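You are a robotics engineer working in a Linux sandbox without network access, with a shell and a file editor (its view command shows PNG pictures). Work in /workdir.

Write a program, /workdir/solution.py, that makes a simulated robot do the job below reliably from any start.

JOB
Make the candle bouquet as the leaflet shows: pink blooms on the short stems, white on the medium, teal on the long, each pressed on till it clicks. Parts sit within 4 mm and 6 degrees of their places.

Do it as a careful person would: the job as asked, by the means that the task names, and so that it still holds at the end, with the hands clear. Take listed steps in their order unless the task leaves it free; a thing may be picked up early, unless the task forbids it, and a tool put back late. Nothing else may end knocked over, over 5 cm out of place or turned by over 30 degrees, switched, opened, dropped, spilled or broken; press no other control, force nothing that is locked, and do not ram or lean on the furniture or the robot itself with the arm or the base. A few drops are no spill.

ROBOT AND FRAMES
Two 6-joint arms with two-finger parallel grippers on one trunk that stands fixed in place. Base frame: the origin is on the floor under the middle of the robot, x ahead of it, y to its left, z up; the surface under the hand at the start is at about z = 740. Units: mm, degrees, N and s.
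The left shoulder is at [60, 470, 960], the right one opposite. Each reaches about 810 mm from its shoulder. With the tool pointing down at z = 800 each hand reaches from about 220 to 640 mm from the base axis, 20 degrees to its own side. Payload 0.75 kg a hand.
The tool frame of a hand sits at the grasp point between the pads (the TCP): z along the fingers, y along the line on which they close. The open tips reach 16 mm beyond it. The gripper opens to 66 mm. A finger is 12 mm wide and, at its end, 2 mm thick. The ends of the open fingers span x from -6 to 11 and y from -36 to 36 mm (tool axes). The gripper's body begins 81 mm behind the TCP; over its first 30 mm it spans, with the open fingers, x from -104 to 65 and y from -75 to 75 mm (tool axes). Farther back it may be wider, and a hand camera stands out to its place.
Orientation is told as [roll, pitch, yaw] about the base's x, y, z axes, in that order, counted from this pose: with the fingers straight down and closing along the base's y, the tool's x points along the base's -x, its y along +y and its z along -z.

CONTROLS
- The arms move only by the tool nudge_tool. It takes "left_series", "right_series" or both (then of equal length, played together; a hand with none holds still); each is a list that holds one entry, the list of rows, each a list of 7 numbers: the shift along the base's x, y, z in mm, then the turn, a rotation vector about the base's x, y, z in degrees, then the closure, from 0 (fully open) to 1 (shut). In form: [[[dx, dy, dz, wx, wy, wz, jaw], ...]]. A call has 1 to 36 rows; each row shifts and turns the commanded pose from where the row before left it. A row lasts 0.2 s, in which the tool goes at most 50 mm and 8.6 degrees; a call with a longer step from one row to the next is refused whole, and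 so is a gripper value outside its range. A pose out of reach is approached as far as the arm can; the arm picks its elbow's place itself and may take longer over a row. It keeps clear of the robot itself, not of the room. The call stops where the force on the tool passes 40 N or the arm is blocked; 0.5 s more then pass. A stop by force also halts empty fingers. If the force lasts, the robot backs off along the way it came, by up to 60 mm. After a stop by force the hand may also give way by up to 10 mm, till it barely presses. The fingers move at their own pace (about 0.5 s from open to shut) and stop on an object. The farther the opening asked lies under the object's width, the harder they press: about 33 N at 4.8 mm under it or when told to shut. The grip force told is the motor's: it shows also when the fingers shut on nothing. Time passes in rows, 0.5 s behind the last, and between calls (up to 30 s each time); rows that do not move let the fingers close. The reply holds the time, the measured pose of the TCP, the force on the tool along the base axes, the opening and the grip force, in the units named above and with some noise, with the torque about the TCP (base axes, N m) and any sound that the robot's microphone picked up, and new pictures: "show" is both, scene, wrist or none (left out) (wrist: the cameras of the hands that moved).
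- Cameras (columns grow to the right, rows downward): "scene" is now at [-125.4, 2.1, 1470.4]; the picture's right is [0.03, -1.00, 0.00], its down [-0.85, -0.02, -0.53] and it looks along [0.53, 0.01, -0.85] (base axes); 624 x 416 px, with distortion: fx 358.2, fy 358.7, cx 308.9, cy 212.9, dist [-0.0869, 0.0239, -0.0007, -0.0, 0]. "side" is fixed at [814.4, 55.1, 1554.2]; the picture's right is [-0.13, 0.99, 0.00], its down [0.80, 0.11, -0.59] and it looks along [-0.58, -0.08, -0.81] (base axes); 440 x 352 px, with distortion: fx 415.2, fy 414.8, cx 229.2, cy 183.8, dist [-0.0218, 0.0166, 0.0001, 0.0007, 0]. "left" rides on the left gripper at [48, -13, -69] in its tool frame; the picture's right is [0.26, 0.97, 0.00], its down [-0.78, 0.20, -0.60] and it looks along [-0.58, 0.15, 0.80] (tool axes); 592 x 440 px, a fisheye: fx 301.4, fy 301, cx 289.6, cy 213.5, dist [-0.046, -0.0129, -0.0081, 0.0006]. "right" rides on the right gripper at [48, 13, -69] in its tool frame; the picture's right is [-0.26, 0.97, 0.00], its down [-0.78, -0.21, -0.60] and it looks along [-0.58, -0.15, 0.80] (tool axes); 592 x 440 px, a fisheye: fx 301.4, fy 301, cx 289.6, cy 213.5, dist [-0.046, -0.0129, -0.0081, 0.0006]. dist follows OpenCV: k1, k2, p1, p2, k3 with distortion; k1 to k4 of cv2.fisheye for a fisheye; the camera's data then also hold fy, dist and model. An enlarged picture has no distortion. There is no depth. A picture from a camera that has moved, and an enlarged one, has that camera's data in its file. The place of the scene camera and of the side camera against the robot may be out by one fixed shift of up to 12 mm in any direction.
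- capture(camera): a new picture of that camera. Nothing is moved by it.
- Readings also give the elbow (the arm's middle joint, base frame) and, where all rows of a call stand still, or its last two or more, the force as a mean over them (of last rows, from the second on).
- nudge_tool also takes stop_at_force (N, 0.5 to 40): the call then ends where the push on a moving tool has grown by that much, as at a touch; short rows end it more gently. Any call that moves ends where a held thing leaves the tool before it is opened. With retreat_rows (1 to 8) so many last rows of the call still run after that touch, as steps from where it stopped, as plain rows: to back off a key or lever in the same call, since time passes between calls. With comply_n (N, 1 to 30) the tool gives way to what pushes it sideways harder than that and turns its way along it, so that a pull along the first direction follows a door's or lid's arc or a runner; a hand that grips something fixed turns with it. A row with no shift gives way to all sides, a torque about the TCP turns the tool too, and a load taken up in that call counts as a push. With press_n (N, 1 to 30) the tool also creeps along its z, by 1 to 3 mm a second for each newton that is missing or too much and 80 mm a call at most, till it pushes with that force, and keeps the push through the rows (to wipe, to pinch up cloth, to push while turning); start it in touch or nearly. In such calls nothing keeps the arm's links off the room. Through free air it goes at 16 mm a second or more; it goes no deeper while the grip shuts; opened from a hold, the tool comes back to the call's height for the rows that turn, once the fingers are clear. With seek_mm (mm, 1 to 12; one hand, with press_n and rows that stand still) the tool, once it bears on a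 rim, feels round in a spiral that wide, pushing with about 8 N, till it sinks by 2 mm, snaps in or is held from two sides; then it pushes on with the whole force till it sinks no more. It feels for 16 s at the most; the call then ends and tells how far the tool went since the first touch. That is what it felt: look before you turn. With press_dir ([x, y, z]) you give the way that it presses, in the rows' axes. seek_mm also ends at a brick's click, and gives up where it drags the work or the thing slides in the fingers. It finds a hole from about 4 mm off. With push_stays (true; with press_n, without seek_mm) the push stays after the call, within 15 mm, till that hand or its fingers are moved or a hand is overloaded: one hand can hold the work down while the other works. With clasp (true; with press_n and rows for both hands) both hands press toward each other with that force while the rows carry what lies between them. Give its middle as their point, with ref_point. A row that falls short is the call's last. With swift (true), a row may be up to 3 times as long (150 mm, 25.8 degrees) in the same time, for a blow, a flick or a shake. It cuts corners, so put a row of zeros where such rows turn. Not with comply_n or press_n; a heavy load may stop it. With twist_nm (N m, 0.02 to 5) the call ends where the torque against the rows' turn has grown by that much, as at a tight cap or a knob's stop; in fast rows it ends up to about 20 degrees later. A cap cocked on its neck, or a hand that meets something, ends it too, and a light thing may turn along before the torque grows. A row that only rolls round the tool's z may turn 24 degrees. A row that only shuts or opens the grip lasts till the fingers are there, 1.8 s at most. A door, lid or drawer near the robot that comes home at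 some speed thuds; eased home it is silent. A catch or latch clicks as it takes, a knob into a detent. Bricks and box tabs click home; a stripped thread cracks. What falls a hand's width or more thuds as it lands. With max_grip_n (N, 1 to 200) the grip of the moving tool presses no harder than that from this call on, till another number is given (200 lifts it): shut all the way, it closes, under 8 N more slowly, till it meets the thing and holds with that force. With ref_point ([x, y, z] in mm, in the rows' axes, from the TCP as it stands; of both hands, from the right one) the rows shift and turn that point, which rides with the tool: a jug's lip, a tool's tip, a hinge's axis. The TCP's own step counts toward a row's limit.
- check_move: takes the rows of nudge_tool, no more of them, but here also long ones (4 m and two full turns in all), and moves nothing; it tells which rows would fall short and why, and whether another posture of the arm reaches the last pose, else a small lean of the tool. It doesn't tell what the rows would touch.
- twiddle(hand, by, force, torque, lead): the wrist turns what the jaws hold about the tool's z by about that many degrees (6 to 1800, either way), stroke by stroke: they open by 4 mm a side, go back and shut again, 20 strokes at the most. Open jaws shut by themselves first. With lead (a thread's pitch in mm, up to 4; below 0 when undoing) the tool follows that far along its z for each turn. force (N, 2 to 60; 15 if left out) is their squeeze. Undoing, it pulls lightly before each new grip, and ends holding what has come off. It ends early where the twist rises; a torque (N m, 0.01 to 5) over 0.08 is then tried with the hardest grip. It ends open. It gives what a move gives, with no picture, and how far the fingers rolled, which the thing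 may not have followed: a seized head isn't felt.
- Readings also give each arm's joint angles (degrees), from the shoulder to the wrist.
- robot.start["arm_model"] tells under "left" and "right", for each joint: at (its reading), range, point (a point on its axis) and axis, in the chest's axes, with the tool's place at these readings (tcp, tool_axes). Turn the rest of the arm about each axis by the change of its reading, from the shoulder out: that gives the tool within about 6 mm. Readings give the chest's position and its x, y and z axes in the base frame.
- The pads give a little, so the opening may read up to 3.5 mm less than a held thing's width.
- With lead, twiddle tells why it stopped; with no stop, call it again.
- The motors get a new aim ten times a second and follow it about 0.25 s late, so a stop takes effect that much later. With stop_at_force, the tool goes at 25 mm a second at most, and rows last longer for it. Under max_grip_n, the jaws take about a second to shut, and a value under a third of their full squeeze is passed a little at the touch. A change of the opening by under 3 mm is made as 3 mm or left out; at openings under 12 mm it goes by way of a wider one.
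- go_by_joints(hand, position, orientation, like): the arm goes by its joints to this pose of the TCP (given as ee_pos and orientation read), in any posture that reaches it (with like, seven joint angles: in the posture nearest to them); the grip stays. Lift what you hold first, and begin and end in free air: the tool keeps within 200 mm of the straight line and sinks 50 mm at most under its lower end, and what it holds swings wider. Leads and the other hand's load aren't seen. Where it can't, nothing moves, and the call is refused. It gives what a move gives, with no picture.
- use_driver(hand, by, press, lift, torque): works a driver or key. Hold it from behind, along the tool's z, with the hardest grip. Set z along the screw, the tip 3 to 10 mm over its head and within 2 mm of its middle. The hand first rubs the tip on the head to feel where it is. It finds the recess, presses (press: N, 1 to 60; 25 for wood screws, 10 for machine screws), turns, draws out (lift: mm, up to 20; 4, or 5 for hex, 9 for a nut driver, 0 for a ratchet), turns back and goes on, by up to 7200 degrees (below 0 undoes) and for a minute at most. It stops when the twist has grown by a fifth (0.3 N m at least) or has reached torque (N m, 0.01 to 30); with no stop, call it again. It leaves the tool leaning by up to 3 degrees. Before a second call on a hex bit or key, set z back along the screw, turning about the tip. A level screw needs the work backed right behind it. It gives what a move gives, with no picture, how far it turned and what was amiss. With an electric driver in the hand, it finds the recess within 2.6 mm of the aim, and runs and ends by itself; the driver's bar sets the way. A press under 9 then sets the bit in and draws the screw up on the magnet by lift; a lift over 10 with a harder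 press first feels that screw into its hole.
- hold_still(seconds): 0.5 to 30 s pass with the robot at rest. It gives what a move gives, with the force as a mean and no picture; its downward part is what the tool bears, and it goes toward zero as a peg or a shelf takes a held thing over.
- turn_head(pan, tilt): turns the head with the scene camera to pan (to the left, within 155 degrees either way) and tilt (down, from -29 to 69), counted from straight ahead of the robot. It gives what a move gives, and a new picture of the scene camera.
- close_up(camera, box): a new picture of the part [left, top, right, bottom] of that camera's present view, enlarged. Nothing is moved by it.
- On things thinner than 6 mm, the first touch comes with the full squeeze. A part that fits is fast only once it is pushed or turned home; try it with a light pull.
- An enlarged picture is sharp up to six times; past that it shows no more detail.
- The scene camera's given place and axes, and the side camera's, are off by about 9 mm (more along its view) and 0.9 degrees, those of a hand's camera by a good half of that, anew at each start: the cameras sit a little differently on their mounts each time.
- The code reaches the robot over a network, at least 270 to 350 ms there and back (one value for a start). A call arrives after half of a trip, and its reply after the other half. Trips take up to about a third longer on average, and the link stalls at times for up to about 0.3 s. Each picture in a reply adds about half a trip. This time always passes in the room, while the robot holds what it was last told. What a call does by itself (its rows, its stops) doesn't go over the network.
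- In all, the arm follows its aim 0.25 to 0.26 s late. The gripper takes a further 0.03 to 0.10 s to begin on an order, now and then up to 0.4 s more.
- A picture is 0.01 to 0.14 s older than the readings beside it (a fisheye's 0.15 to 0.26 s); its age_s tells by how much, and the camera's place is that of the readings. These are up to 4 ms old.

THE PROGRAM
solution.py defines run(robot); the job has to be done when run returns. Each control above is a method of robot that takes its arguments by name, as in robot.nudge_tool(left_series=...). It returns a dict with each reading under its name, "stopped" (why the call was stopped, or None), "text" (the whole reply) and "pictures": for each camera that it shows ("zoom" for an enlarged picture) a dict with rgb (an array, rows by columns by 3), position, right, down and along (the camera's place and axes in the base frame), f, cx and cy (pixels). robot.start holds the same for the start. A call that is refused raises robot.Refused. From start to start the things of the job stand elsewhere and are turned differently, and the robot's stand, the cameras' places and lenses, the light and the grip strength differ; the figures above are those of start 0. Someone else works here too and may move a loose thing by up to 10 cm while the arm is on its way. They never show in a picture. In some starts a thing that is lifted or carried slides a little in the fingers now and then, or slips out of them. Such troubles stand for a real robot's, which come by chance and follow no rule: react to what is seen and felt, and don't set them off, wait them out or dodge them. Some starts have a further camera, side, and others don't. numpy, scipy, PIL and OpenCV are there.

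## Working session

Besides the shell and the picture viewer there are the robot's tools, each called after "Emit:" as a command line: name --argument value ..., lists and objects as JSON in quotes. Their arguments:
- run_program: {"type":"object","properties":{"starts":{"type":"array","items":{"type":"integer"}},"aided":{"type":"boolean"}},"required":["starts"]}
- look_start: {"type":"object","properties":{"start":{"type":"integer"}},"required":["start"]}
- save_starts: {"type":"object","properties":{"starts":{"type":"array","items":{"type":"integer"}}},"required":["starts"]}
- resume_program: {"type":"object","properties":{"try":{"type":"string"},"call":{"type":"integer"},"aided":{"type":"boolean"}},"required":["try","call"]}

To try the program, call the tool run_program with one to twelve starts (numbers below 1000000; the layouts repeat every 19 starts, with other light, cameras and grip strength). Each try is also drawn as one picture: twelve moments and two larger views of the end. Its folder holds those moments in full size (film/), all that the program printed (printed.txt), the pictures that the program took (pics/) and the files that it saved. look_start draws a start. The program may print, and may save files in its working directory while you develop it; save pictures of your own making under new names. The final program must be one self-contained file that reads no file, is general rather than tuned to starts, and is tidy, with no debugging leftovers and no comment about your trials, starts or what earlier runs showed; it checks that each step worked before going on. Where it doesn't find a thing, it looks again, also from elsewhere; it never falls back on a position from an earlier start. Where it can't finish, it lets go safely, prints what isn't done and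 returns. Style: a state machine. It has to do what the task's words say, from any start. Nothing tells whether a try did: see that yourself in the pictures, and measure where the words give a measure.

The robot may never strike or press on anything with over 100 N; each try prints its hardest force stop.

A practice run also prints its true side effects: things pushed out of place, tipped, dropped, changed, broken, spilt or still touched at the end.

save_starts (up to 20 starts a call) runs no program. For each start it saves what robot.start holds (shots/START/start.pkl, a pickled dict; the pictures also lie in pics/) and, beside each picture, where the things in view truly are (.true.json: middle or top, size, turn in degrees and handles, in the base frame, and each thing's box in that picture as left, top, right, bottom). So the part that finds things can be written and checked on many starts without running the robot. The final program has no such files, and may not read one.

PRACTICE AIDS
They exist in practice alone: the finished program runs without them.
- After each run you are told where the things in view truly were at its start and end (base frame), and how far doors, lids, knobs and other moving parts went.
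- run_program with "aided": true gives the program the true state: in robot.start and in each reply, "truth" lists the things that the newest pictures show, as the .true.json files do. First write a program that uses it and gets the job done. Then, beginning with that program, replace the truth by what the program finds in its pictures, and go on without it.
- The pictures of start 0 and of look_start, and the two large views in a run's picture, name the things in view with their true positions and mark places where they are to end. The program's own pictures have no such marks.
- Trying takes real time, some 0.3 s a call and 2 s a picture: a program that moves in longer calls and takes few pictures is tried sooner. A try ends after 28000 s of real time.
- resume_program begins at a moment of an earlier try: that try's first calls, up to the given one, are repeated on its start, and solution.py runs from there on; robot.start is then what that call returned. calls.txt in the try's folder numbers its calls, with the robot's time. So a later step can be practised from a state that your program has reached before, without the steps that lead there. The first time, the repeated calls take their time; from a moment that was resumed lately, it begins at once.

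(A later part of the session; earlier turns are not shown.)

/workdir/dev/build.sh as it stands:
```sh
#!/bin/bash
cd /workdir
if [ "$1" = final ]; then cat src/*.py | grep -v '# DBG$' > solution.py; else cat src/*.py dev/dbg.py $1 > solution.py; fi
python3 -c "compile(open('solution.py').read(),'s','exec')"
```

Emit:
run_program --starts '[74,75,76,77,78,79,80,81,82,83,84,85]'

```text
start 74: the program ran to its end; ended at 795 s after 449 calls; force stops 0; side effects: none; picture: runs/033_start74/film.png
truly, at the start (base frame, mm): planter block middle [420.0, -9.0, 770.0], turned 6.0 degrees; short stem middle [360.0, 210.0, 792.0], turned -90.0 degrees; short stem middle [405.0, 210.0, 792.0], turned -90.0 degrees; medium stem middle [449.0, 210.0, 807.0], turned -90.0 degrees; medium stem middle [496.0, 211.0, 807.0], turned -90.0 degrees; long stem middle [542.0, 209.0, 822.0], turned -90.0 degrees; pink bloom candle middle [562.0, 33.0, 753.0], turned 26.0 degrees; pink bloom candle middle [593.0, -271.0, 753.0], turned 91.0 degrees; white bloom candle middle [311.0, 140.0, 753.0], turned 2.0 degrees; white bloom candle middle [366.0, -158.0, 753.0], turned -121.0 degrees; teal bloom candle middle [403.0, -255.0, 753.0], turned -170.0 degrees; bouquet leaflet middle [757.0, 62.0, 873.0], turned -80.0 degrees
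truly, at the end (base frame, mm): planter block middle [420.0, -9.0, 770.0], turned 6.0 degrees; short stem middle [452.0, 32.0, 807.0], turned -91.0 degrees; short stem middle [387.0, -49.0, 807.0], turned -106.0 degrees; medium stem middle [379.0, 23.0, 822.0], turned -101.0 degrees; medium stem middle [459.0, -39.0, 822.0], turned -98.0 degrees; long stem middle [420.0, -10.0, 837.0], turned -80.0 degrees; pink bloom candle middle [452.0, 33.0, 858.0], turned 30.0 degrees; pink bloom candle middle [386.0, -50.0, 858.0], turned 131.0 degrees; white bloom candle middle [459.0, -38.0, 888.0], turned -9.0 degrees; white bloom candle middle [377.0, 22.0, 888.0], turned -63.0 degrees; teal bloom candle middle [420.0, -11.0, 918.0], turned -120.0 degrees
Trouble: the teal part isn't seen ahead of the fingers
The bouquet is finished.

start 75: the program ran to its end; ended at 764 s after 437 calls; force stops 0; side effects: none; picture: runs/033_start75/film.png
truly, at the start (base frame, mm): planter block middle [449.0, 42.0, 770.0], turned 159.0 degrees; short stem middle [310.0, 160.0, 792.0], turned -90.0 degrees; short stem middle [355.0, 160.0, 792.0], turned -90.0 degrees; medium stem middle [399.0, 160.0, 807.0], turned -90.0 degrees; medium stem middle [446.0, 161.0, 807.0], turned -90.0 degrees; long stem middle [492.0, 159.0, 822.0], turned -90.0 degrees; pink bloom candle middle [271.0, 48.0, 753.0], turned 70.0 degrees; pink bloom candle middle [439.0, -317.0, 753.0], turned 119.0 degrees; white bloom candle middle [268.0, -51.0, 753.0], turned -11.0 degrees; white bloom candle middle [291.0, -250.0, 753.0], turned 85.0 degrees; teal bloom candle middle [320.0, -149.0, 753.0], turned 96.0 degrees; bouquet leaflet middle [655.0, 5.0, 873.0], turned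 -89.0 degrees
truly, at the end (base frame, mm): planter block middle [449.0, 42.0, 770.0], turned 159.0 degrees; short stem middle [428.0, 89.0, 807.0], turned -72.0 degrees; short stem middle [470.0, -4.0, 807.0], turned -110.0 degrees; medium stem middle [402.0, 23.0, 822.0], turned -44.0 degrees; medium stem middle [495.0, 64.0, 822.0], turned -75.0 degrees; long stem middle [448.0, 42.0, 837.0], turned -137.0 degrees; pink bloom candle middle [470.0, -4.0, 858.0], turned 22.0 degrees; pink bloom candle middle [428.0, 89.0, 858.0], turned -175.0 degrees; white bloom candle middle [494.0, 65.0, 888.0], turned 42.0 degrees; white bloom candle middle [402.0, 24.0, 888.0], turned 63.0 degrees; teal bloom candle middle [447.0, 40.0, 918.0], turned 122.0 degrees
The bouquet is finished.

start 76: the program ran to its end; ended at 786 s after 439 calls; force stops 0; side effects: none; picture: runs/033_start76/film.png
truly, at the start (base frame, mm): planter block middle [455.0, 44.0, 770.0], turned 79.0 degrees; short stem middle [310.0, 210.0, 792.0], turned -90.0 degrees; short stem middle [355.0, 210.0, 792.0], turned -90.0 degrees; medium stem middle [399.0, 210.0, 807.0], turned -90.0 degrees; medium stem middle [446.0, 211.0, 807.0], turned -90.0 degrees; long stem middle [492.0, 209.0, 822.0], turned -90.0 degrees; pink bloom candle middle [309.0, -139.0, 753.0], turned 49.0 degrees; pink bloom candle middle [421.0, -117.0, 753.0], turned -10.0 degrees; white bloom candle middle [251.0, 25.0, 753.0], turned 3.0 degrees; white bloom candle middle [506.0, -233.0, 753.0], turned -73.0 degrees; teal bloom candle middle [316.0, -26.0, 753.0], turned 175.0 degrees; bouquet leaflet middle [665.0, -27.0, 873.0], turned -91.0 degrees
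truly, at the end (base frame, mm): planter block middle [455.0, 44.0, 770.0], turned 79.0 degrees; short stem middle [413.0, 15.0, 807.0], turned -95.0 degrees; short stem middle [497.0, 73.0, 807.0], turned -86.0 degrees; medium stem middle [427.0, 88.0, 822.0], turned -90.0 degrees; medium stem middle [484.0, 3.0, 822.0], turned -99.0 degrees; long stem middle [453.0, 44.0, 837.0], turned -93.0 degrees; pink bloom candle middle [495.0, 73.0, 858.0], turned 94.0 degrees; pink bloom candle middle [413.0, 14.0, 858.0], turned 35.0 degrees; white bloom candle middle [485.0, 4.0, 888.0], turned -63.0 degrees; white bloom candle middle [427.0, 90.0, 888.0], turned -10.0 degrees; teal bloom candle middle [451.0, 44.0, 918.0], turned 133.0 degrees
The bouquet is finished.

start 77: the program ran to its end; ended at 780 s after 428 calls; force stops 0; side effects: none; picture: runs/033_start77/film.png
truly, at the start (base frame, mm): planter block middle [433.0, -36.0, 770.0], turned -71.0 degrees; short stem middle [310.0, 110.0, 792.0], turned -90.0 degrees; short stem middle [355.0, 110.0, 792.0], turned -90.0 degrees; medium stem middle [399.0, 110.0, 807.0], turned -90.0 degrees; medium stem middle [446.0, 111.0, 807.0], turned -90.0 degrees; long stem middle [492.0, 109.0, 822.0], turned -90.0 degrees; pink bloom candle middle [288.0, 57.0, 753.0], turned 89.0 degrees; pink bloom candle middle [316.0, -294.0, 753.0], turned -59.0 degrees; white bloom candle middle [315.0, -380.0, 753.0], turned 61.0 degrees; white bloom candle middle [492.0, -243.0, 753.0], turned 107.0 degrees; teal bloom candle middle [338.0, -189.0, 753.0], turned -82.0 degrees; bouquet leaflet middle [708.0, -82.0, 873.0], turned -74.0 degrees
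truly, at the end (base frame, mm): planter block middle [433.0, -36.0, 770.0], turned -71.0 degrees; short stem middle [478.0, -59.0, 807.0], turned -176.0 degrees; short stem middle [387.0, -14.0, 807.0], turned -63.0 degrees; medium stem middle [411.0, -81.0, 822.0], turned -59.0 degrees; medium stem middle [456.0, 8.0, 822.0], turned -80.0 degrees; long stem middle [432.0, -37.0, 837.0], turned -70.0 degrees; pink bloom candle middle [386.0, -15.0, 858.0], turned 50.0 degrees; pink bloom candle middle [477.0, -59.0, 858.0], turned -93.0 degrees; white bloom candle middle [411.0, -81.0, 888.0], turned 30.0 degrees; white bloom candle middle [456.0, 7.0, 888.0], turned 171.0 degrees; teal bloom candle middle [430.0, -37.0, 918.0], turned -119.0 degrees
The bouquet is finished.

start 78: the program ran to its end; ended at 794 s after 451 calls; force stops 0; side effects: none; picture: runs/033_start78/film.png
truly, at the start (base frame, mm): planter block middle [443.0, -61.0, 770.0], turned 86.0 degrees; short stem middle [360.0, 160.0, 792.0], turned -90.0 degrees; short stem middle [405.0, 160.0, 792.0], turned -90.0 degrees; medium stem middle [449.0, 160.0, 807.0], turned -90.0 degrees; medium stem middle [495.0, 161.0, 807.0], turned -90.0 degrees; long stem middle [542.0, 159.0, 822.0], turned -90.0 degrees; pink bloom candle middle [558.0, 10.0, 753.0], turned -102.0 degrees; pink bloom candle middle [460.0, -272.0, 753.0], turned 138.0 degrees; white bloom candle middle [400.0, 50.0, 753.0], turned 100.0 degrees; white bloom candle middle [576.0, -63.0, 753.0], turned 86.0 degrees; teal bloom candle middle [313.0, -206.0, 753.0], turned -66.0 degrees
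truly, at the end (base frame, mm): planter block middle [443.0, -61.0, 770.0], turned 86.0 degrees; short stem middle [404.0, -93.0, 807.0], turned -88.0 degrees; short stem middle [482.0, -28.0, 807.0], turned -85.0 degrees; medium stem middle [476.0, -100.0, 822.0], turned -94.0 degrees; medium stem middle [410.0, -21.0, 822.0], turned -93.0 degrees; long stem middle [442.0, -61.0, 837.0], turned -91.0 degrees; pink bloom candle middle [404.0, -92.0, 858.0], turned -86.0 degrees; pink bloom candle middle [482.0, -29.0, 858.0], turned 177.0 degrees; white bloom candle middle [410.0, -19.0, 888.0], turned 129.0 degrees; white bloom candle middle [474.0, -101.0, 888.0], turned 25.0 degrees; teal bloom candle middle [440.0, -63.0, 918.0], turned -114.0 degrees
The bouquet is finished.

start 79: the program ran to its end; ended at 903 s after 481 calls; force stops 0; side effects: none; picture: runs/033_start79/film.png
truly, at the start (base frame, mm): planter block middle [452.0, 28.0, 770.0], turned -105.0 degrees; short stem middle [310.0, 160.0, 792.0], turned -90.0 degrees; short stem middle [355.0, 160.0, 792.0], turned -90.0 degrees; medium stem middle [399.0, 160.0, 807.0], turned -90.0 degrees; medium stem middle [446.0, 161.0, 807.0], turned -90.0 degrees; long stem middle [492.0, 159.0, 822.0], turned -90.0 degrees; pink bloom candle middle [468.0, -281.0, 753.0], turned 62.0 degrees; pink bloom candle middle [376.0, -94.0, 753.0], turned -115.0 degrees; white bloom candle middle [370.0, -170.0, 753.0], turned 168.0 degrees; white bloom candle middle [263.0, -257.0, 753.0], turned 96.0 degrees; teal bloom candle middle [281.0, -114.0, 753.0], turned -128.0 degrees; bouquet leaflet middle [709.0, -76.0, 873.0], turned -71.0 degrees
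truly, at the end (base frame, mm): planter block middle [448.0, 34.0, 770.0], turned -105.0 degrees; short stem middle [423.0, 78.0, 807.0], turned -78.0 degrees; short stem middle [473.0, -9.0, 807.0], turned -98.0 degrees; medium stem middle [492.0, 60.0, 822.0], turned -101.0 degrees; medium stem middle [187.0, 407.0, 355.0], turned -74.0 degrees; long stem middle [492.0, 159.0, 822.0], turned -90.0 degrees; pink bloom candle middle [424.0, 77.0, 858.0], turned 128.0 degrees; pink bloom candle middle [473.0, -8.0, 858.0], turned -148.0 degrees; white bloom candle middle [370.0, -170.0, 753.0], turned 168.0 degrees; white bloom candle middle [263.0, -257.0, 753.0], turned 96.0 degrees; teal bloom candle middle [281.0, -114.0, 753.0], turned -128.0 degrees
Trouble: the bloom isn't seen well between the fingers
Trouble: the bloom doesn't click home
Trouble: the bloom isn't seen well between the fingers
Trouble: the bloom isn't seen well between the fingers
Trouble: the medium part has left the left hand
Trouble: a part that is needed isn't seen anywhere
Trouble: a part that is needed isn't seen anywhere
Trouble: a part that is needed isn't seen anywhere
Trouble: a part that is needed isn't seen anywhere
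Trouble: a part that is needed isn't seen anywhere
Trouble: a part that is needed isn't seen anywhere
Trouble: a part that is needed isn't seen anywhere
Trouble: a part that is needed isn't seen anywhere
Not done: medium stem, white bloom, white bloom, long stem, teal bloom

start 80: the program ran to its end; ended at 778 s after 441 calls; force stops 0; side effects: none; picture: runs/033_start80/film.png
truly, at the start (base frame, mm): planter block middle [401.0, 23.0, 770.0], turned -176.0 degrees; short stem middle [410.0, 110.0, 792.0], turned -90.0 degrees; short stem middle [455.0, 110.0, 792.0], turned -90.0 degrees; medium stem middle [499.0, 111.0, 807.0], turned -90.0 degrees; medium stem middle [546.0, 112.0, 807.0], turned -90.0 degrees; long stem middle [592.0, 109.0, 822.0], turned -90.0 degrees; pink bloom candle middle [340.0, -375.0, 753.0], turned 100.0 degrees; pink bloom candle middle [538.0, -159.0, 753.0], turned -121.0 degrees; white bloom candle middle [459.0, -225.0, 753.0], turned -50.0 degrees; white bloom candle middle [573.0, 25.0, 753.0], turned -61.0 degrees; teal bloom candle middle [348.0, -238.0, 753.0], turned -147.0 degrees
truly, at the end (base frame, mm): planter block middle [401.0, 23.0, 770.0], turned -175.0 degrees; short stem middle [368.0, -16.0, 807.0], turned -101.0 degrees; short stem middle [433.0, 62.0, 807.0], turned -4.0 degrees; medium stem middle [440.0, -9.0, 822.0], turned -108.0 degrees; medium stem middle [361.0, 55.0, 822.0], turned -121.0 degrees; long stem middle [399.0, 24.0, 837.0], turned -97.0 degrees; pink bloom candle middle [368.0, -17.0, 858.0], turned 157.0 degrees; pink bloom candle middle [433.0, 60.0, 858.0], turned -130.0 degrees; white bloom candle middle [361.0, 54.0, 888.0], turned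 23.0 degrees; white bloom candle middle [442.0, -8.0, 888.0], turned -98.0 degrees; teal bloom candle middle [397.0, 24.0, 918.0], turned -100.0 degrees
The bouquet is finished.

start 81: the program ran to its end; ended at 809 s after 434 calls; force stops 0; side effects: none; picture: runs/033_start81/film.png
truly, at the start (base frame, mm): planter block middle [383.0, -50.0, 770.0], turned 127.0 degrees; short stem middle [260.0, 110.0, 792.0], turned -90.0 degrees; short stem middle [305.0, 110.0, 792.0], turned -90.0 degrees; medium stem middle [349.0, 110.0, 807.0], turned -90.0 degrees; medium stem middle [396.0, 111.0, 807.0], turned -90.0 degrees; long stem middle [442.0, 109.0, 822.0], turned -90.0 degrees; pink bloom candle middle [319.0, -175.0, 753.0], turned 176.0 degrees; pink bloom candle middle [409.0, -210.0, 753.0], turned -133.0 degrees; white bloom candle middle [311.0, -376.0, 753.0], turned -37.0 degrees; white bloom candle middle [329.0, -296.0, 753.0], turned 25.0 degrees; teal bloom candle middle [233.0, -346.0, 753.0], turned 71.0 degrees; bouquet leaflet middle [616.0, -95.0, 873.0], turned -96.0 degrees
truly, at the end (base frame, mm): planter block middle [383.0, -50.0, 770.0], turned 127.0 degrees; short stem middle [433.0, -57.0, 807.0], turned -174.0 degrees; short stem middle [333.0, -44.0, 807.0], turned -53.0 degrees; medium stem middle [376.0, -101.0, 822.0], turned -75.0 degrees; medium stem middle [390.0, -1.0, 822.0], turned -93.0 degrees; long stem middle [382.0, -51.0, 837.0], turned -119.0 degrees; pink bloom candle middle [333.0, -45.0, 858.0], turned 125.0 degrees; pink bloom candle middle [432.0, -58.0, 858.0], turned -117.0 degrees; white bloom candle middle [375.0, -103.0, 888.0], turned -36.0 degrees; white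 bloom candle middle [390.0, -2.0, 888.0], turned 14.0 degrees; teal bloom candle middle [382.0, -52.0, 918.0], turned -20.0 degrees
The bouquet is finished.

start 82: the program ran to its end; ended at 845 s after 450 calls; force stops 0; side effects: none; picture: runs/033_start82/film.png
truly, at the start (base frame, mm): planter block middle [360.0, -80.0, 770.0], turned -90.0 degrees; short stem middle [260.0, 110.0, 792.0], turned -90.0 degrees; short stem middle [305.0, 110.0, 792.0], turned -90.0 degrees; medium stem middle [349.0, 110.0, 807.0], turned -90.0 degrees; medium stem middle [396.0, 111.0, 807.0], turned -90.0 degrees; long stem middle [442.0, 109.0, 822.0], turned -90.0 degrees; pink bloom candle middle [269.0, -193.0, 753.0], turned 39.0 degrees; pink bloom candle middle [310.0, -293.0, 753.0], turned 16.0 degrees; white bloom candle middle [480.0, -72.0, 753.0], turned 104.0 degrees; white bloom candle middle [405.0, -374.0, 753.0], turned -26.0 degrees; teal bloom candle middle [388.0, 29.0, 753.0], turned -80.0 degrees; bouquet leaflet middle [665.0, -59.0, 873.0], turned -90.0 degrees
truly, at the end (base frame, mm): planter block middle [360.0, -80.0, 770.0], turned -90.0 degrees; short stem middle [397.0, -44.0, 807.0], turned 177.0 degrees; short stem middle [325.0, -116.0, 807.0], turned -52.0 degrees; medium stem middle [325.0, -45.0, 822.0], turned -77.0 degrees; medium stem middle [395.0, -116.0, 822.0], turned -74.0 degrees; long stem middle [361.0, -82.0, 837.0], turned -82.0 degrees; pink bloom candle middle [398.0, -44.0, 858.0], turned -33.0 degrees; pink bloom candle middle [326.0, -116.0, 858.0], turned -30.0 degrees; white bloom candle middle [393.0, -116.0, 888.0], turned 61.0 degrees; white bloom candle middle [326.0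, -46.0, 888.0], turned 24.0 degrees; teal bloom candle middle [362.0, -84.0, 918.0], turned -72.0 degrees
The bouquet is finished.

start 83: the program ran to its end; ended at 786 s after 435 calls; force stops 0; side effects: none; picture: runs/033_start83/film.png
truly, at the start (base frame, mm): planter block middle [455.0, 58.0, 770.0], turned 6.0 degrees; short stem middle [360.0, 210.0, 792.0], turned -90.0 degrees; short stem middle [405.0, 210.0, 792.0], turned -90.0 degrees; medium stem middle [449.0, 210.0, 807.0], turned -90.0 degrees; medium stem middle [496.0, 211.0, 807.0], turned -90.0 degrees; long stem middle [542.0, 209.0, 822.0], turned -90.0 degrees; pink bloom candle middle [293.0, -184.0, 753.0], turned -55.0 degrees; pink bloom candle middle [508.0, -75.0, 753.0], turned 13.0 degrees; white bloom candle middle [434.0, -159.0, 753.0], turned 110.0 degrees; white bloom candle middle [355.0, -269.0, 753.0], turned 65.0 degrees; teal bloom candle middle [483.0, -267.0, 753.0], turned -134.0 degrees; bouquet leaflet middle [742.0, 29.0, 873.0], turned -86.0 degrees
truly, at the end (base frame, mm): planter block middle [455.0, 58.0, 770.0], turned 6.0 degrees; short stem middle [423.0, 18.0, 807.0], turned -95.0 degrees; short stem middle [486.0, 98.0, 807.0], turned -1.0 degrees; medium stem middle [415.0, 89.0, 822.0], turned -97.0 degrees; medium stem middle [495.0, 25.0, 822.0], turned -93.0 degrees; long stem middle [456.0, 57.0, 837.0], turned -84.0 degrees; pink bloom candle middle [485.0, 99.0, 858.0], turned -41.0 degrees; pink bloom candle middle [422.0, 17.0, 858.0], turned 50.0 degrees; white bloom candle middle [494.0, 23.0, 888.0], turned 155.0 degrees; white bloom candle middle [414.0, 88.0, 888.0], turned 125.0 degrees; teal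 bloom candle middle [457.0, 56.0, 918.0], turned -72.0 degrees
The bouquet is finished.

start 84: the program ran to its end; ended at 775 s after 417 calls; force stops 0; side effects: none; picture: runs/033_start84/film.png
truly, at the start (base frame, mm): planter block middle [422.0, 13.0, 770.0], turned 94.0 degrees; short stem middle [310.0, 260.0, 792.0], turned -90.0 degrees; short stem middle [355.0, 260.0, 792.0], turned -90.0 degrees; medium stem middle [399.0, 260.0, 807.0], turned -90.0 degrees; medium stem middle [446.0, 261.0, 807.0], turned -90.0 degrees; long stem middle [492.0, 259.0, 822.0], turned -90.0 degrees; pink bloom candle middle [313.0, 182.0, 753.0], turned -96.0 degrees; pink bloom candle middle [327.0, -132.0, 753.0], turned -139.0 degrees; white bloom candle middle [448.0, 149.0, 753.0], turned 145.0 degrees; white bloom candle middle [410.0, -223.0, 753.0], turned 92.0 degrees; teal bloom candle middle [288.0, 31.0, 753.0], turned 47.0 degrees; bouquet leaflet middle [700.0, 92.0, 873.0], turned -73.0 degrees
truly, at the end (base frame, mm): planter block middle [421.0, 13.0, 770.0], turned 94.0 degrees; short stem middle [455.0, 52.0, 807.0], turned -93.0 degrees; short stem middle [388.0, -24.0, 807.0], turned -124.0 degrees; medium stem middle [382.0, 47.0, 822.0], turned -111.0 degrees; medium stem middle [460.0, -19.0, 822.0], turned -98.0 degrees; long stem middle [421.0, 15.0, 837.0], turned -79.0 degrees; pink bloom candle middle [455.0, 54.0, 858.0], turned -150.0 degrees; pink bloom candle middle [388.0, -23.0, 858.0], turned -140.0 degrees; white bloom candle middle [380.0, 47.0, 888.0], turned 71.0 degrees; white bloom candle middle [461.0, -18.0, 888.0], turned 63.0 degrees; teal bloom candle middle [420.0, 17.0, 918.0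], turned 33.0 degrees; silicone plug middle [500.0, -613.0, 753.0], turned -90.0 degrees
The bouquet is finished.

start 85: the program ran to its end; ended at 790 s after 450 calls; force stops 0; side effects: none; picture: runs/033_start85/film.png
truly, at the start (base frame, mm): planter block middle [403.0, -5.0, 770.0], turned -7.0 degrees; short stem middle [360.0, 160.0, 792.0], turned -90.0 degrees; short stem middle [405.0, 160.0, 792.0], turned -90.0 degrees; medium stem middle [449.0, 160.0, 807.0], turned -90.0 degrees; medium stem middle [496.0, 161.0, 807.0], turned -90.0 degrees; long stem middle [542.0, 159.0, 822.0], turned -90.0 degrees; pink bloom candle middle [325.0, -294.0, 753.0], turned -165.0 degrees; pink bloom candle middle [423.0, -210.0, 753.0], turned -55.0 degrees; white bloom candle middle [558.0, -89.0, 753.0], turned 80.0 degrees; white bloom candle middle [568.0, -181.0, 753.0], turned 89.0 degrees; teal bloom candle middle [435.0, -303.0, 753.0], turned 113.0 degrees
truly, at the end (base frame, mm): planter block middle [405.0, -5.0, 770.0], turned -7.0 degrees; short stem middle [445.0, 25.0, 807.0], turned -14.0 degrees; short stem middle [364.0, -37.0, 807.0], turned -98.0 degrees; medium stem middle [374.0, 36.0, 822.0], turned -100.0 degrees; medium stem middle [435.0, -46.0, 822.0], turned -108.0 degrees; long stem middle [405.0, -7.0, 837.0], turned -127.0 degrees; pink bloom candle middle [363.0, -38.0, 858.0], turned 160.0 degrees; pink bloom candle middle [444.0, 24.0, 858.0], turned 12.0 degrees; white bloom candle middle [374.0, 36.0, 888.0], turned 80.0 degrees; white bloom candle middle [434.0, -47.0, 888.0], turned 138.0 degrees; teal bloom candle middle [404.0, -8.0, 918.0], turned 164.0 degrees
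The bouquet is finished.
```

View /workdir/runs/033_start79/film.png

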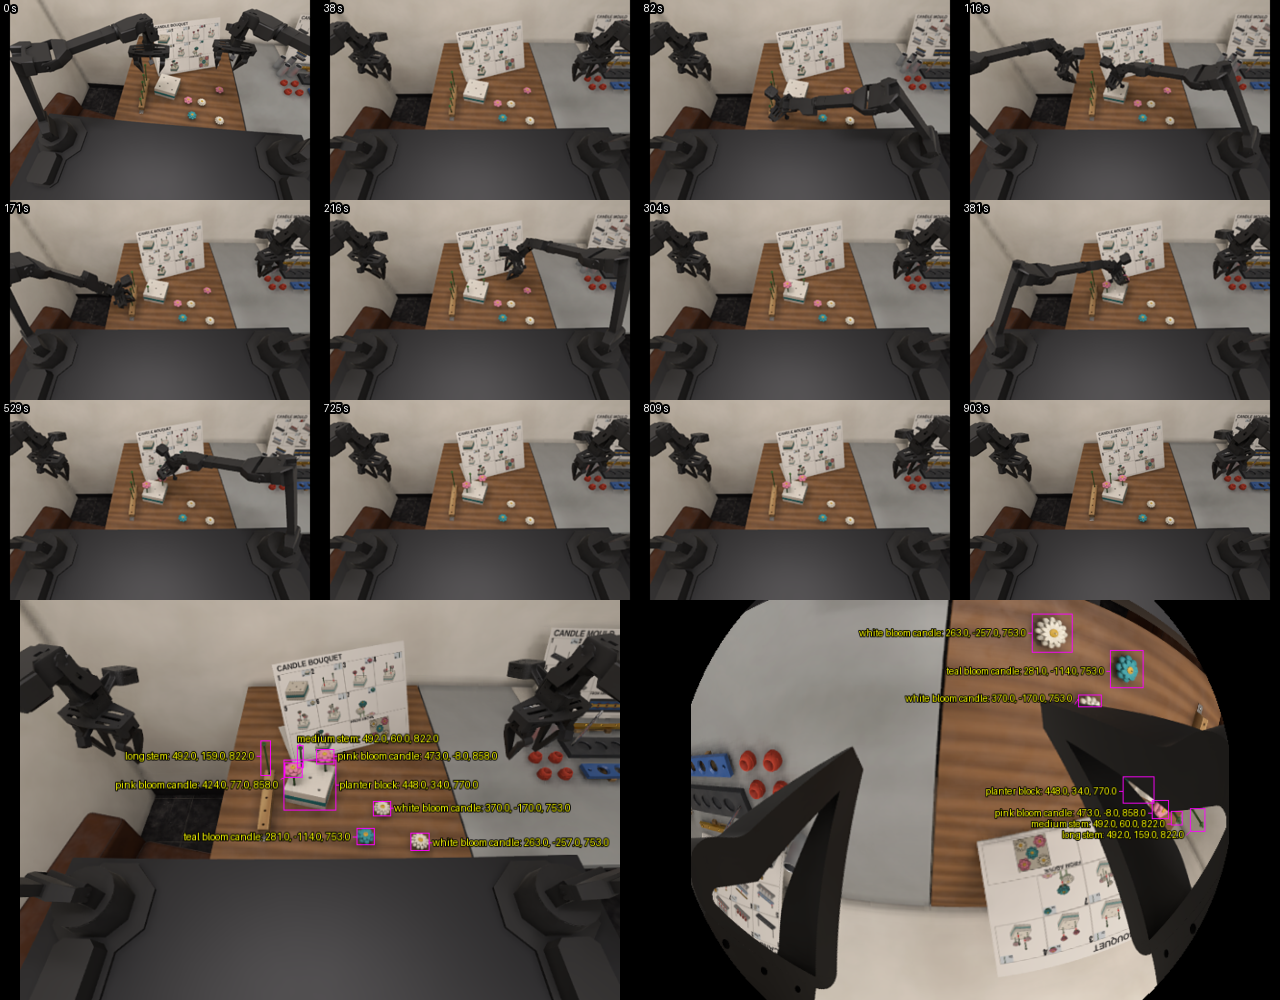

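View /workdir/runs/033_start82/film.png

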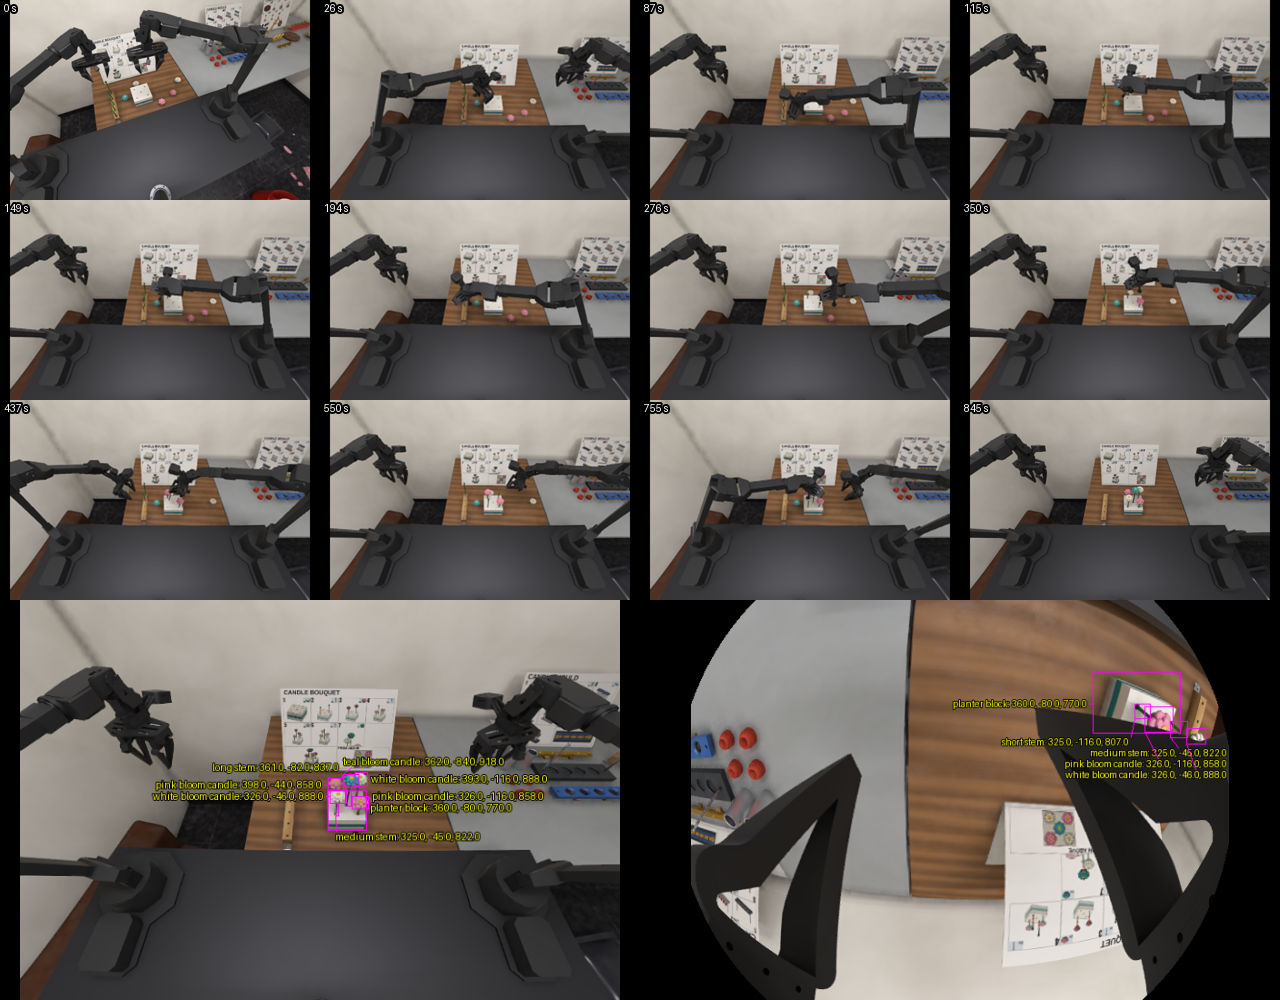

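```bash
cd /workdir && cp solution.py dev/solution_final_v8.py && rm -rf dev/src_v8 && cp -r src dev/src_v8; ls runs/033_start79 runs/033_start79/film; wc -l runs/033_start79/calls.txt; head -5 runs/033_start79/calls.txt | cut -c1-250
```

```text
runs/033_start79:
calls.txt
film
film.png
pics
printed.txt
solution.py

runs/033_start79/film:
00_0s.png
01_38s.png
02_82s.png
03_116s.png
04_171s.png
05_216s.png
06_304s.png
07_381s.png
08_529s.png
09_725s.png
10_809s.png
11_903s.png
481 runs/033_start79/calls.txt
1 4.2 s nudge_tool
2 7.5 s nudge_tool
3 8.9 s turn_head
4 9.5 s close_up
5 10.1 s close_up
```

```bash
cd /workdir && dev/build.sh && ls runs/033_start79/pics | wc -l && ls runs/033_start79/pics | sed -n 1,400p | tr '\n' ' ' | cut -c1-3000
```

```text
452
000_left.json 000_left.png 000_right.json 000_right.png 000_scene.json 000_scene.png 000_side.json 000_side.png 004_scene.json 004_scene.png 005_zoom.json 005_zoom.png 006_zoom.json 006_zoom.png 007_zoom.json 007_zoom.png 008_zoom.json 008_zoom.png 009_zoom.json 009_zoom.png 015_left.json 015_left.png 016_zoom.json 016_zoom.png 023_right.json 023_right.png 025_zoom.json 025_zoom.png 028_zoom.json 028_zoom.png 029_zoom.json 029_zoom.png 030_zoom.json 030_zoom.png 033_right.json 033_right.png 038_zoom.json 038_zoom.png 042_zoom.json 042_zoom.png 044_zoom.json 044_zoom.png 055_zoom.json 055_zoom.png 056_zoom.json 056_zoom.png 059_zoom.json 059_zoom.png 060_zoom.json 060_zoom.png 062_zoom.json 062_zoom.png 063_zoom.json 063_zoom.png 066_zoom.json 066_zoom.png 067_zoom.json 067_zoom.png 073_zoom.json 073_zoom.png 074_zoom.json 074_zoom.png 079_zoom.json 079_zoom.png 080_zoom.json 080_zoom.png 081_zoom.json 081_zoom.png 084_left.json 084_left.png 086_zoom.json 086_zoom.png 091_zoom.json 091_zoom.png 093_zoom.json 093_zoom.png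 104_zoom.json 104_zoom.png 105_zoom.json 105_zoom.png 108_zoom.json 108_zoom.png 109_zoom.json 109_zoom.png 112_zoom.json 112_zoom.png 113_zoom.json 113_zoom.png 115_zoom.json 115_zoom.png 116_zoom.json 116_zoom.png 122_zoom.json 122_zoom.png 123_zoom.json 123_zoom.png 127_zoom.json 127_zoom.png 128_zoom.json 128_zoom.png 129_zoom.json 129_zoom.png 132_zoom.json 132_zoom.png 135_zoom.json 135_zoom.png 138_zoom.json 138_zoom.png 145_zoom.json 145_zoom.png 146_zoom.json 146_zoom.png 151_zoom.json 151_zoom.png 155_zoom.json 155_zoom.png 157_zoom.json 157_zoom.png 171_zoom.json 171_zoom.png 173_zoom.json 173_zoom.png 174_zoom.json 174_zoom.png 175_zoom.json 175_zoom.png 180_zoom.json 180_zoom.png 184_zoom.json 184_zoom.png 187_zoom.json 187_zoom.png 193_zoom.json 193_zoom.png 194_zoom.json 194_zoom.png 199_zoom.json 199_zoom.png 200_zoom.json 200_zoom.png 201_zoom.json 201_zoom.png 203_zoom.json 203_zoom.png 204_zoom.json 204_zoom.png 208_zoom.json 208_zoom.png 210_zoom.json 210_zoom.png 229_zoom.json 229_zoom.png 230_zoom.json 230_zoom.png 231_zoom.json 231_zoom.png 234_zoom.json 234_zoom.png 235_zoom.json 235_zoom.png 239_zoom.json 239_zoom.png 240_zoom.json 240_zoom.png 241_zoom.json 241_zoom.png 243_zoom.json 243_zoom.png 244_zoom.json 244_zoom.png 249_zoom.json 249_zoom.png 250_zoom.json 250_zoom.png 251_zoom.json 251_zoom.png 252_zoom.json 252_zoom.png 267_zoom.json 267_zoom.png 268_zoom.json 268_zoom.png 269_zoom.json 269_zoom.png 273_zoom.json 273_zoom.png 276_zoom.json 276_zoom.png 280_zoom.json 280_zoom.png 287_zoom.json 287_zoom.png 288_zoom.json 288_zoom.png 290_zoom.json 290_zoom.png 292_zoom.json 292_zoom.png 294_zoom.json 294_zoom.png 306_zoom.json 306_zoom.png 308_zoom.json 308_zoom.png 309_zoom.json 309_zoom.png 310_zoom.json 310_zoom.png 313_left.json 313_left.png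 315_zoom.json 315_zoom.png 319_zoom.json 319_zoom.png 321_zoom.json 321_zoom.png 323_zoom.json 323_zoom.png 332_zoom.json 332_zoom.png 333_zoom.json 333_zo
```

Emit:
run_program --starts '[79]' --aided true

```text
start 79: the program ran to its end; ended at 526 s after 271 calls; force stops 0; side effects: bouquet bloom short1 is still touched; picture: runs/034_start79/film.png
truly, at the start (base frame, mm): planter block middle [452.0, 28.0, 770.0], turned -105.0 degrees; short stem middle [310.0, 160.0, 792.0], turned -90.0 degrees; short stem middle [355.0, 160.0, 792.0], turned -90.0 degrees; medium stem middle [399.0, 160.0, 807.0], turned -90.0 degrees; medium stem middle [446.0, 161.0, 807.0], turned -90.0 degrees; long stem middle [492.0, 159.0, 822.0], turned -90.0 degrees; pink bloom candle middle [468.0, -281.0, 753.0], turned 62.0 degrees; pink bloom candle middle [376.0, -94.0, 753.0], turned -115.0 degrees; white bloom candle middle [370.0, -170.0, 753.0], turned 168.0 degrees; white bloom candle middle [263.0, -257.0, 753.0], turned 96.0 degrees; teal bloom candle middle [281.0, -114.0, 753.0], turned -128.0 degrees; bouquet leaflet middle [709.0, -76.0, 873.0], turned -71.0 degrees
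truly, at the end (base frame, mm): planter block middle [438.0, 38.0, 770.0], turned -90.0 degrees; short stem middle [402.0, 2.0, 807.0], turned -54.0 degrees; short stem middle [473.0, 75.0, 807.0], turned -100.0 degrees; medium stem middle [399.0, 160.0, 807.0], turned -90.0 degrees; medium stem middle [446.0, 161.0, 807.0], turned -90.0 degrees; long stem middle [494.0, 159.0, 822.0], turned -97.0 degrees; pink bloom candle middle [468.0, -281.0, 753.0], turned 62.0 degrees; pink bloom candle middle [306.0, 393.0, 1079.0], turned -97.0 degrees; white bloom candle middle [370.0, -170.0, 753.0], turned 168.0 degrees; white bloom candle middle [263.0, -257.0, 753.0], turned 96.0 degrees; teal bloom candle middle [281.0, -114.0, 753.0], turned -128.0 degrees
Trouble: the bloom doesn't click home
Trouble: the bloom doesn't click home
Trouble: the bloom isn't seen well between the fingers
Trouble: the bloom isn't seen well between the fingers
Trouble: the left arm's move ended early: out of reach
Trouble: the bloom isn't seen well between the fingers
Trouble: the bloom isn't seen well between the fingers
Trouble: the bloom isn't seen well between the fingers
Trouble: the left arm's move ended early: out of reach
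Trouble: the left arm's move ended early: out of reach
Trouble: the left arm's move ended early: out of reach
Not done: pink bloom, pink bloom, medium stem, medium stem, white bloom, white bloom, long stem, teal bloom
cpu 50 calls 271 time 525.8
```

```bash
cd /workdir && sed -n 1,16p runs/034_start79/notes.txt | cut -c1-200; sed -n '/move pink/,$p' runs/034_start79/notes.txt | grep -v "survey\|errors\|planter \[" | cut -c1-190 | head -130
```

```text
[0 0s] == PREPARE
[6 9s] planter [-0.65 -0.18  0.42 -0.85 -0.93 -2.68] 181 0.75
[8 9s] survey planter [464.16  13.08] 75.3 rack [324.8 146. ] 0 leaflet (array([ 632., -121.]), 18) [('w', 274, -272), ('w', 382, -184), ('p', 478, -296), ('p', 388, -108), ('t', 292, -128)]
[9 9s]    errors [('pl', [12, -15]), ('lo', [14, -13]), ('wh', [11, -15]), ('wh', [12, -14]), ('pi', [10, -15]), ('pi', [12, -14]), ('te', [11, -14])]
[10 18s] empty 0.0
[13 25s] mount left [10.38 -2.24 -8.8  -0.46 -0.19 -0.23] 87 0.68
[14 25s] planter [ 0.5  -2.2  -1.57  3.05 -1.    2.27] 132 0.82
[14 25s] offset left [ 1.26 23.17  0.81] [-0.46 17.6  -0.  ] [ 3.05  0.49 -0.86] [0.92 1.   1.1 ]
[16 36s] empty 0.0
[19 42s] mount right [13.14 -0.21 -3.39  0.33  0.42  0.52] 108 0.84
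[20 42s] planter [-2.27 -2.77  5.2  -2.35 -0.49 -1.91] 176 0.93
[20 42s] offset right [-14.29  12.65  -6.85] [-15.11  16.97  -0.  ] [-1.04 -2.14  0.26] [0.95 1.   1.07]
[21 49s] == SURVEY
[22 49s] planter [-8.81 -2.96 10.38 -0.04 -0.06 -4.02] 180 0.75
[24 49s] survey planter [456.6   30.26] 75.3 rack [315.8 164. ] 0 leaflet (array([ 625., -100.]), 18) [('w', 266, -254), ('w', 374, -166), ('p', 472, -278), ('p', 380, -90), ('t', 284, -112)]
[25 49s]    errors [('pl', [5, 2]), ('lo', [5, 5]), ('wh', [3, 3]), ('wh', [4, 4]), ('pi', [4, 3]), ('pi', [4, 4]), ('te', [3, 2])]
[110 225s] move pink left ('loose', 3) 4 35.0 -25.26 -43.22 0.84
[110 225s] == FETCH
[114 242s] bloom [-1.89  0.86  2.2   0.28  0.24 -0.  ] 70 0.95 [1.11 0.56 0.72 1.09 1.12 1.  ]
[114 242s] station 0 seen [387.85 -91.03 741.32] planned [380. -90. 740.] miss [ 5.36 -3.19  0.32  0.41  0.55 -0.44] trim [ 3.18  0.16 -0.96]
[114 242s] station 1 seen [387.85 -91.03 741.32] planned [380. -90. 740.] miss [ 23.45 -11.73 -39.68   0.41   0.55  -0.44] trim [ 3.18  0.16 -0.96]
[118 247s] bloom [ 0.22  0.4   0.14  0.46 -0.22  0.  ] 71 0.96 [0.58 0.31 0.28 0.66 0.66 1.  ]
[118 247s] station 2 seen [387.38 -90.51 740.58] planned [380. -90. 740.] miss [ -1.12   1.49 -26.42   0.7   -0.03  -0.05] trim [ 3.6   0.16 -1.26]
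[120 250s] bloom [-0.2   0.35  0.76  0.2  -0.04 -0.  ] 98 0.92 [0.12 0.12 0.07 0.31 0.3  1.  ]
[120 250s] station 2 seen [388.15 -91.16 739.91] planned [380. -90. 740.] miss [ 0.15  0.34 -2.29  0.52 -0.11  0.12] trim [ 3.76  0.12 -1.37]
[122 252s] bloom [-0.26  0.01  0.44 -0.44 -0.03 -0.  ] 101 0.94 [0.11 0.11 0.06 0.27 0.28 1.  ]
[122 252s] station 2 seen [387.91 -91.   740.34] planned [380. -90. 740.] miss [ 0.41 -0.    0.44 -0.38  0.21  0.32] trim [ 3.45  0.33 -1.15]
[123 255s] width 42.4
[125 259s] == CROWN
[129 266s] stem [ 0.75 -1.56 -5.11  0.51  1.52 -0.  ] 91 0.96 [0.81 0.61 0.45 0.39 0.52 1.  ]
[130 266s] bloom [ 0.67 -1.38 -0.18 -3.01 -2.09  0.02] 40 0.35 [2.38 1.27 0.83 0.78 0.95 1.  ]
[130 266s] held change [ 7.62 -0.54 -9.21  0.63  6.41 -0.39]
[130 266s] miss 26 [ 21.93 -21.84 -22.92  -2.95  -4.06   0.26] trim [ 2.88 -1.13 -0.81]
[134 272s] stem [ 0.09  0.78 -0.8   0.14 -0.39 -0.  ] 60 0.97 [0.71 0.47 0.24 0.31 0.47 1.  ]
[134 272s] miss 14 [  1.48   0.68 -12.26   0.18  -0.36   0.15] trim [ 3.17 -0.94 -1.04]
[138 277s] stem [-0.02 -0.06  0.58  0.16  0.2  -0.  ] 81 0.98 [0.68 0.43 0.19 0.29 0.46 1.  ]
[138 277s] miss 14 [ 0.31 -0.52  1.98  0.05 -0.01 -0.11] trim [ 3.14 -1.19 -1.03]
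[138 277s]    truth above [ 9. -4. 71.] tilts 7 0 world err [-0.23  3.79 -2.72]
[139 280s] engaged [ 3.29 -1.58 11.82 -0.9  -1.13  0.01] [0.2 1.4 8.5]
[140 282s] press 4.0 [ 1.29 -0.58  9.92 -0.27 -0.2  -0.09] [ 0.78 -0.27  8.31] 
[141 284s] press 7.0 [ 0.29  0.72  6.72  0.05  0.33 -0.02] [ 2.51 -2.24  8.61] 
[142 286s] press 10.0 [-0.71  4.22 -7.18  0.97  1.24  0.48] [ 3.72 -2.25  5.62] 
[143 289s] press 13.0 [ -5.21   7.22 -30.98   1.73   2.33   0.5 ] [ 3.23 -2.39  4.69] 
[144 291s] press 16.0 [ -5.01   6.82 -44.58   1.06   2.     1.01] [-5.53  6.62 18.43] 
[145 292s] press 19.0 [ -2.11   3.72 -44.88  -0.13   0.92   1.44] [-7.24  7.52 26.79] 
[146 294s] press 22.0 [ -1.71   3.42 -45.18  -0.71   1.2    1.82] [-6.66  6.94 28.06] 
[147 296s] press 25.0 [ -1.31   3.32 -45.38  -1.18   1.49   2.27] [-10.37  10.37  33.97] 
[148 298s] Trouble: the bloom doesn't click home
[148 298s] == RECOVER
[152 305s] == SURVEY
[158 312s] == PLAN
[158 312s] == CROWN
[161 322s] stem [ 6.09 -3.25 -3.7  -1.2  -1.88 -0.  ] 84 0.92 [0.92 0.41 0.52 0.28 0.61 1.  ]
[162 322s] bloom [ 2.23 -0.63  0.46 -1.65 -1.69  0.01] 26 0.35 [0.42 0.22 0.6  1.   1.94 1.  ]
[162 322s] held change [-14.08   0.67 -10.1    0.39  -2.32  -0.28]
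[162 322s] miss 26 [ 19.06  -9.42 -44.23  -1.56  -6.29  -0.27] trim [ 3.15  1.03 -0.98]
[166 329s] stem [ 1.36  0.38  0.17  0.29 -0.26 -0.  ] 102 0.99 [0.71 0.3  0.17 0.2  0.47 1.  ]
[166 329s] miss 14 [ 2.25 -1.5  -9.23  0.05 -0.03  0.03] trim [ 3.45  1.1  -1.22]
[168 331s] stem [ 0.39  0.15 -0.02  0.02  0.02 -0.  ] 102 0.96 [0.74 0.3  0.15 0.21 0.49 1.  ]
[168 331s] miss 14 [-0.21  0.2  -0.65  0.38 -0.11  0.09] trim [ 3.46  1.07 -1.22]
[168 331s]    truth above [ 7. -1. 68.] tilts 96 1 world err [3.03 3.93 4.48]
[169 335s] engaged [ 4.91 -0.2  13.25 -0.89 -1.13  0.06] [ 2.  -1.   7.1]
[170 337s] press 4.0 [ 4.41  1.4  12.45 -0.9  -0.38  0.78] [ 4.23 -1.55  9.95] 
[171 338s] press 7.0 [ 4.01  2.2  12.35 -0.62  0.15  0.72] [ 2.77 -0.04 11.32] 
[172 340s] press 10.0 [ 1.71  9.1  -5.25  0.84  1.69  1.38] [ 3.28 -0.83  4.45] 
[173 342s] press 13.0 [ -2.39   8.1  -24.75   2.93   1.12  -0.86] [ 1.72 -1.29  9.67] 
[174 344s] press 16.0 [  1.11   4.4  -25.05   3.1   -0.98  -2.5 ] [-6.14  6.92 27.43] 
[175 346s] press 19.0 [  1.61   3.8  -24.65   3.03  -1.31  -2.66] [-3.25  3.53 27.79] 
[176 348s] press 22.0 [  1.81   3.5  -24.75   3.03  -1.19  -2.83] [-3.16  3.73 30.72] 
[177 350s] press 25.0 [  2.11   3.4  -24.75   2.96  -1.28  -3.13] [-2.82  4.42 34.5 ] 
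[178 352s] Trouble: the bloom doesn't click home
[178 352s] == RECOVER
[182 358s] == SURVEY
[188 366s] == PLAN
[188 366s] == CROWN
[190 374s] stem [-0.29 -3.69 -5.99  0.17  1.84 -0.  ] 92 0.98 [0.43 0.87 0.39 0.57 0.28 1.  ]
[191 374s] bloom [ 0.43 -1.25 -0.72 -2.92  0.22  0.02] 19 0.15 [0.39 0.56 0.69 1.82 1.57 1.  ]
[191 374s] Trouble: the bloom isn't seen well between the fingers
[191 374s] == RECOVER
[193 378s] == SURVEY
[199 384s] == PLAN
[199 384s] == CROWN
[202 395s] stem [ 4.58 -2.   -3.45 -0.36 -0.72 -0.  ] 90 0.97 [0.87 0.35 0.43 0.24 0.57 1.  ]
[203 395s] bloom [ 2.21 -0.52 -1.08 -0.3  -1.93  0.01] 22 0.17 [0.57 0.29 0.67 1.36 2.1  1.  ]
[203 395s] Trouble: the bloom isn't seen well between the fingers
[203 395s] == RECOVER
[205 398s] == SURVEY
[211 405s] == PLAN
[211 405s] == PUT_BACK
[212 405s] bloom [ 0.61  0.19 -0.43  0.51 -3.93 -0.05] 43 0.39 [0.14 0.12 0.11 0.73 0.67 0.99]
[212 405s] held change [ -4.92   0.4   -5.2   -1.68 -19.56   0.51]
[215 421s] Trouble: the left arm's move ended early: out of reach
[215 421s] == RECOVER
[218 425s] == SURVEY
[224 434s] == PLAN
[224 434s] == CROWN
[226 443s] stem [ 7.12 -0.34 -3.61 -0.72 -1.6  -0.  ] 96 0.96 [0.99 0.14 0.35 0.11 0.63 1.  ]
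[227 443s] bloom [ 0.85  0.62 -0.45  0.28 -1.93  0.  ] 29 0.23 [0.65 0.18 0.64 1.01 1.85 1.  ]
[227 443s] Trouble: the bloom isn't seen well between the fingers
[227 443s] == RECOVER
[229 446s] == SURVEY
[235 453s] == PLAN
[235 453s] == CROWN
[237 462s] stem [ 4.87 -0.54 -0.76 -0.66 -2.72 -0.  ] 99 0.96 [0.88 0.61 0.33 0.4  0.56 1.  ]
[238 462s] bloom [ 1.81  1.57 -0.9   2.26 -2.2   0.01] 27 0.21 [0.51 0.46 0.65 1.66 1.79 1.  ]
[238 462s] Trouble: the bloom isn't seen well between the fingers
[238 462s] == RECOVER
[240 466s] == SURVEY
[245 471s] == PLAN
[245 471s] == CROWN
[247 480s] stem [-3.15  0.59 -1.23  0.81  2.07 -0.  ] 95 0.98 [0.13 1.02 0.37 0.68 0.1  1.  ]
[248 480s] bloom [ 0.7  -1.34 -0.6  -1.97 -1.2   0.01] 26 0.2 [0.21 0.54 0.58 1.78 1.06 1.  ]
[248 480s] Trouble: the bloom isn't seen well between the fingers
[248 480s] == RECOVER
[250 484s] == SURVEY
[256 491s] == PLAN
[256 491s] == PUT_BACK
[257 491s] bloom [ 0.14  0.13 -0.55 -0.66 -1.88  0.02] 27 0.21 [0.27 0.2  0.19 1.22 1.16 0.99]
[260 506s] Trouble: the left arm's move ended early: out of reach
[260 506s] == GIVE_UP
[264 510s] bloom [ 0.86 -0.22 -0.44 -0.53 -2.01 -0.01] 25 0.19 [0.44 0.18 0.73 1.11 1.93 1.  ]
[266 514s] Trouble: the left arm's move ended early: out of reach
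[267 514s] bloom [ 0.94 -0.22 -1.04 -0.69 -1.71  0.  ] 25 0.2 [0.4  0.19 0.7  1.06 2.01 1.  ]
[269 517s] Trouble: the left arm's move ended early: out of reach
[271 526s] Not done: pink bloom, pink bloom, medium stem, medium stem, white bloom, white bloom, long stem, teal bloom
[271 526s] cpu 50 calls 271 time 525.8
```

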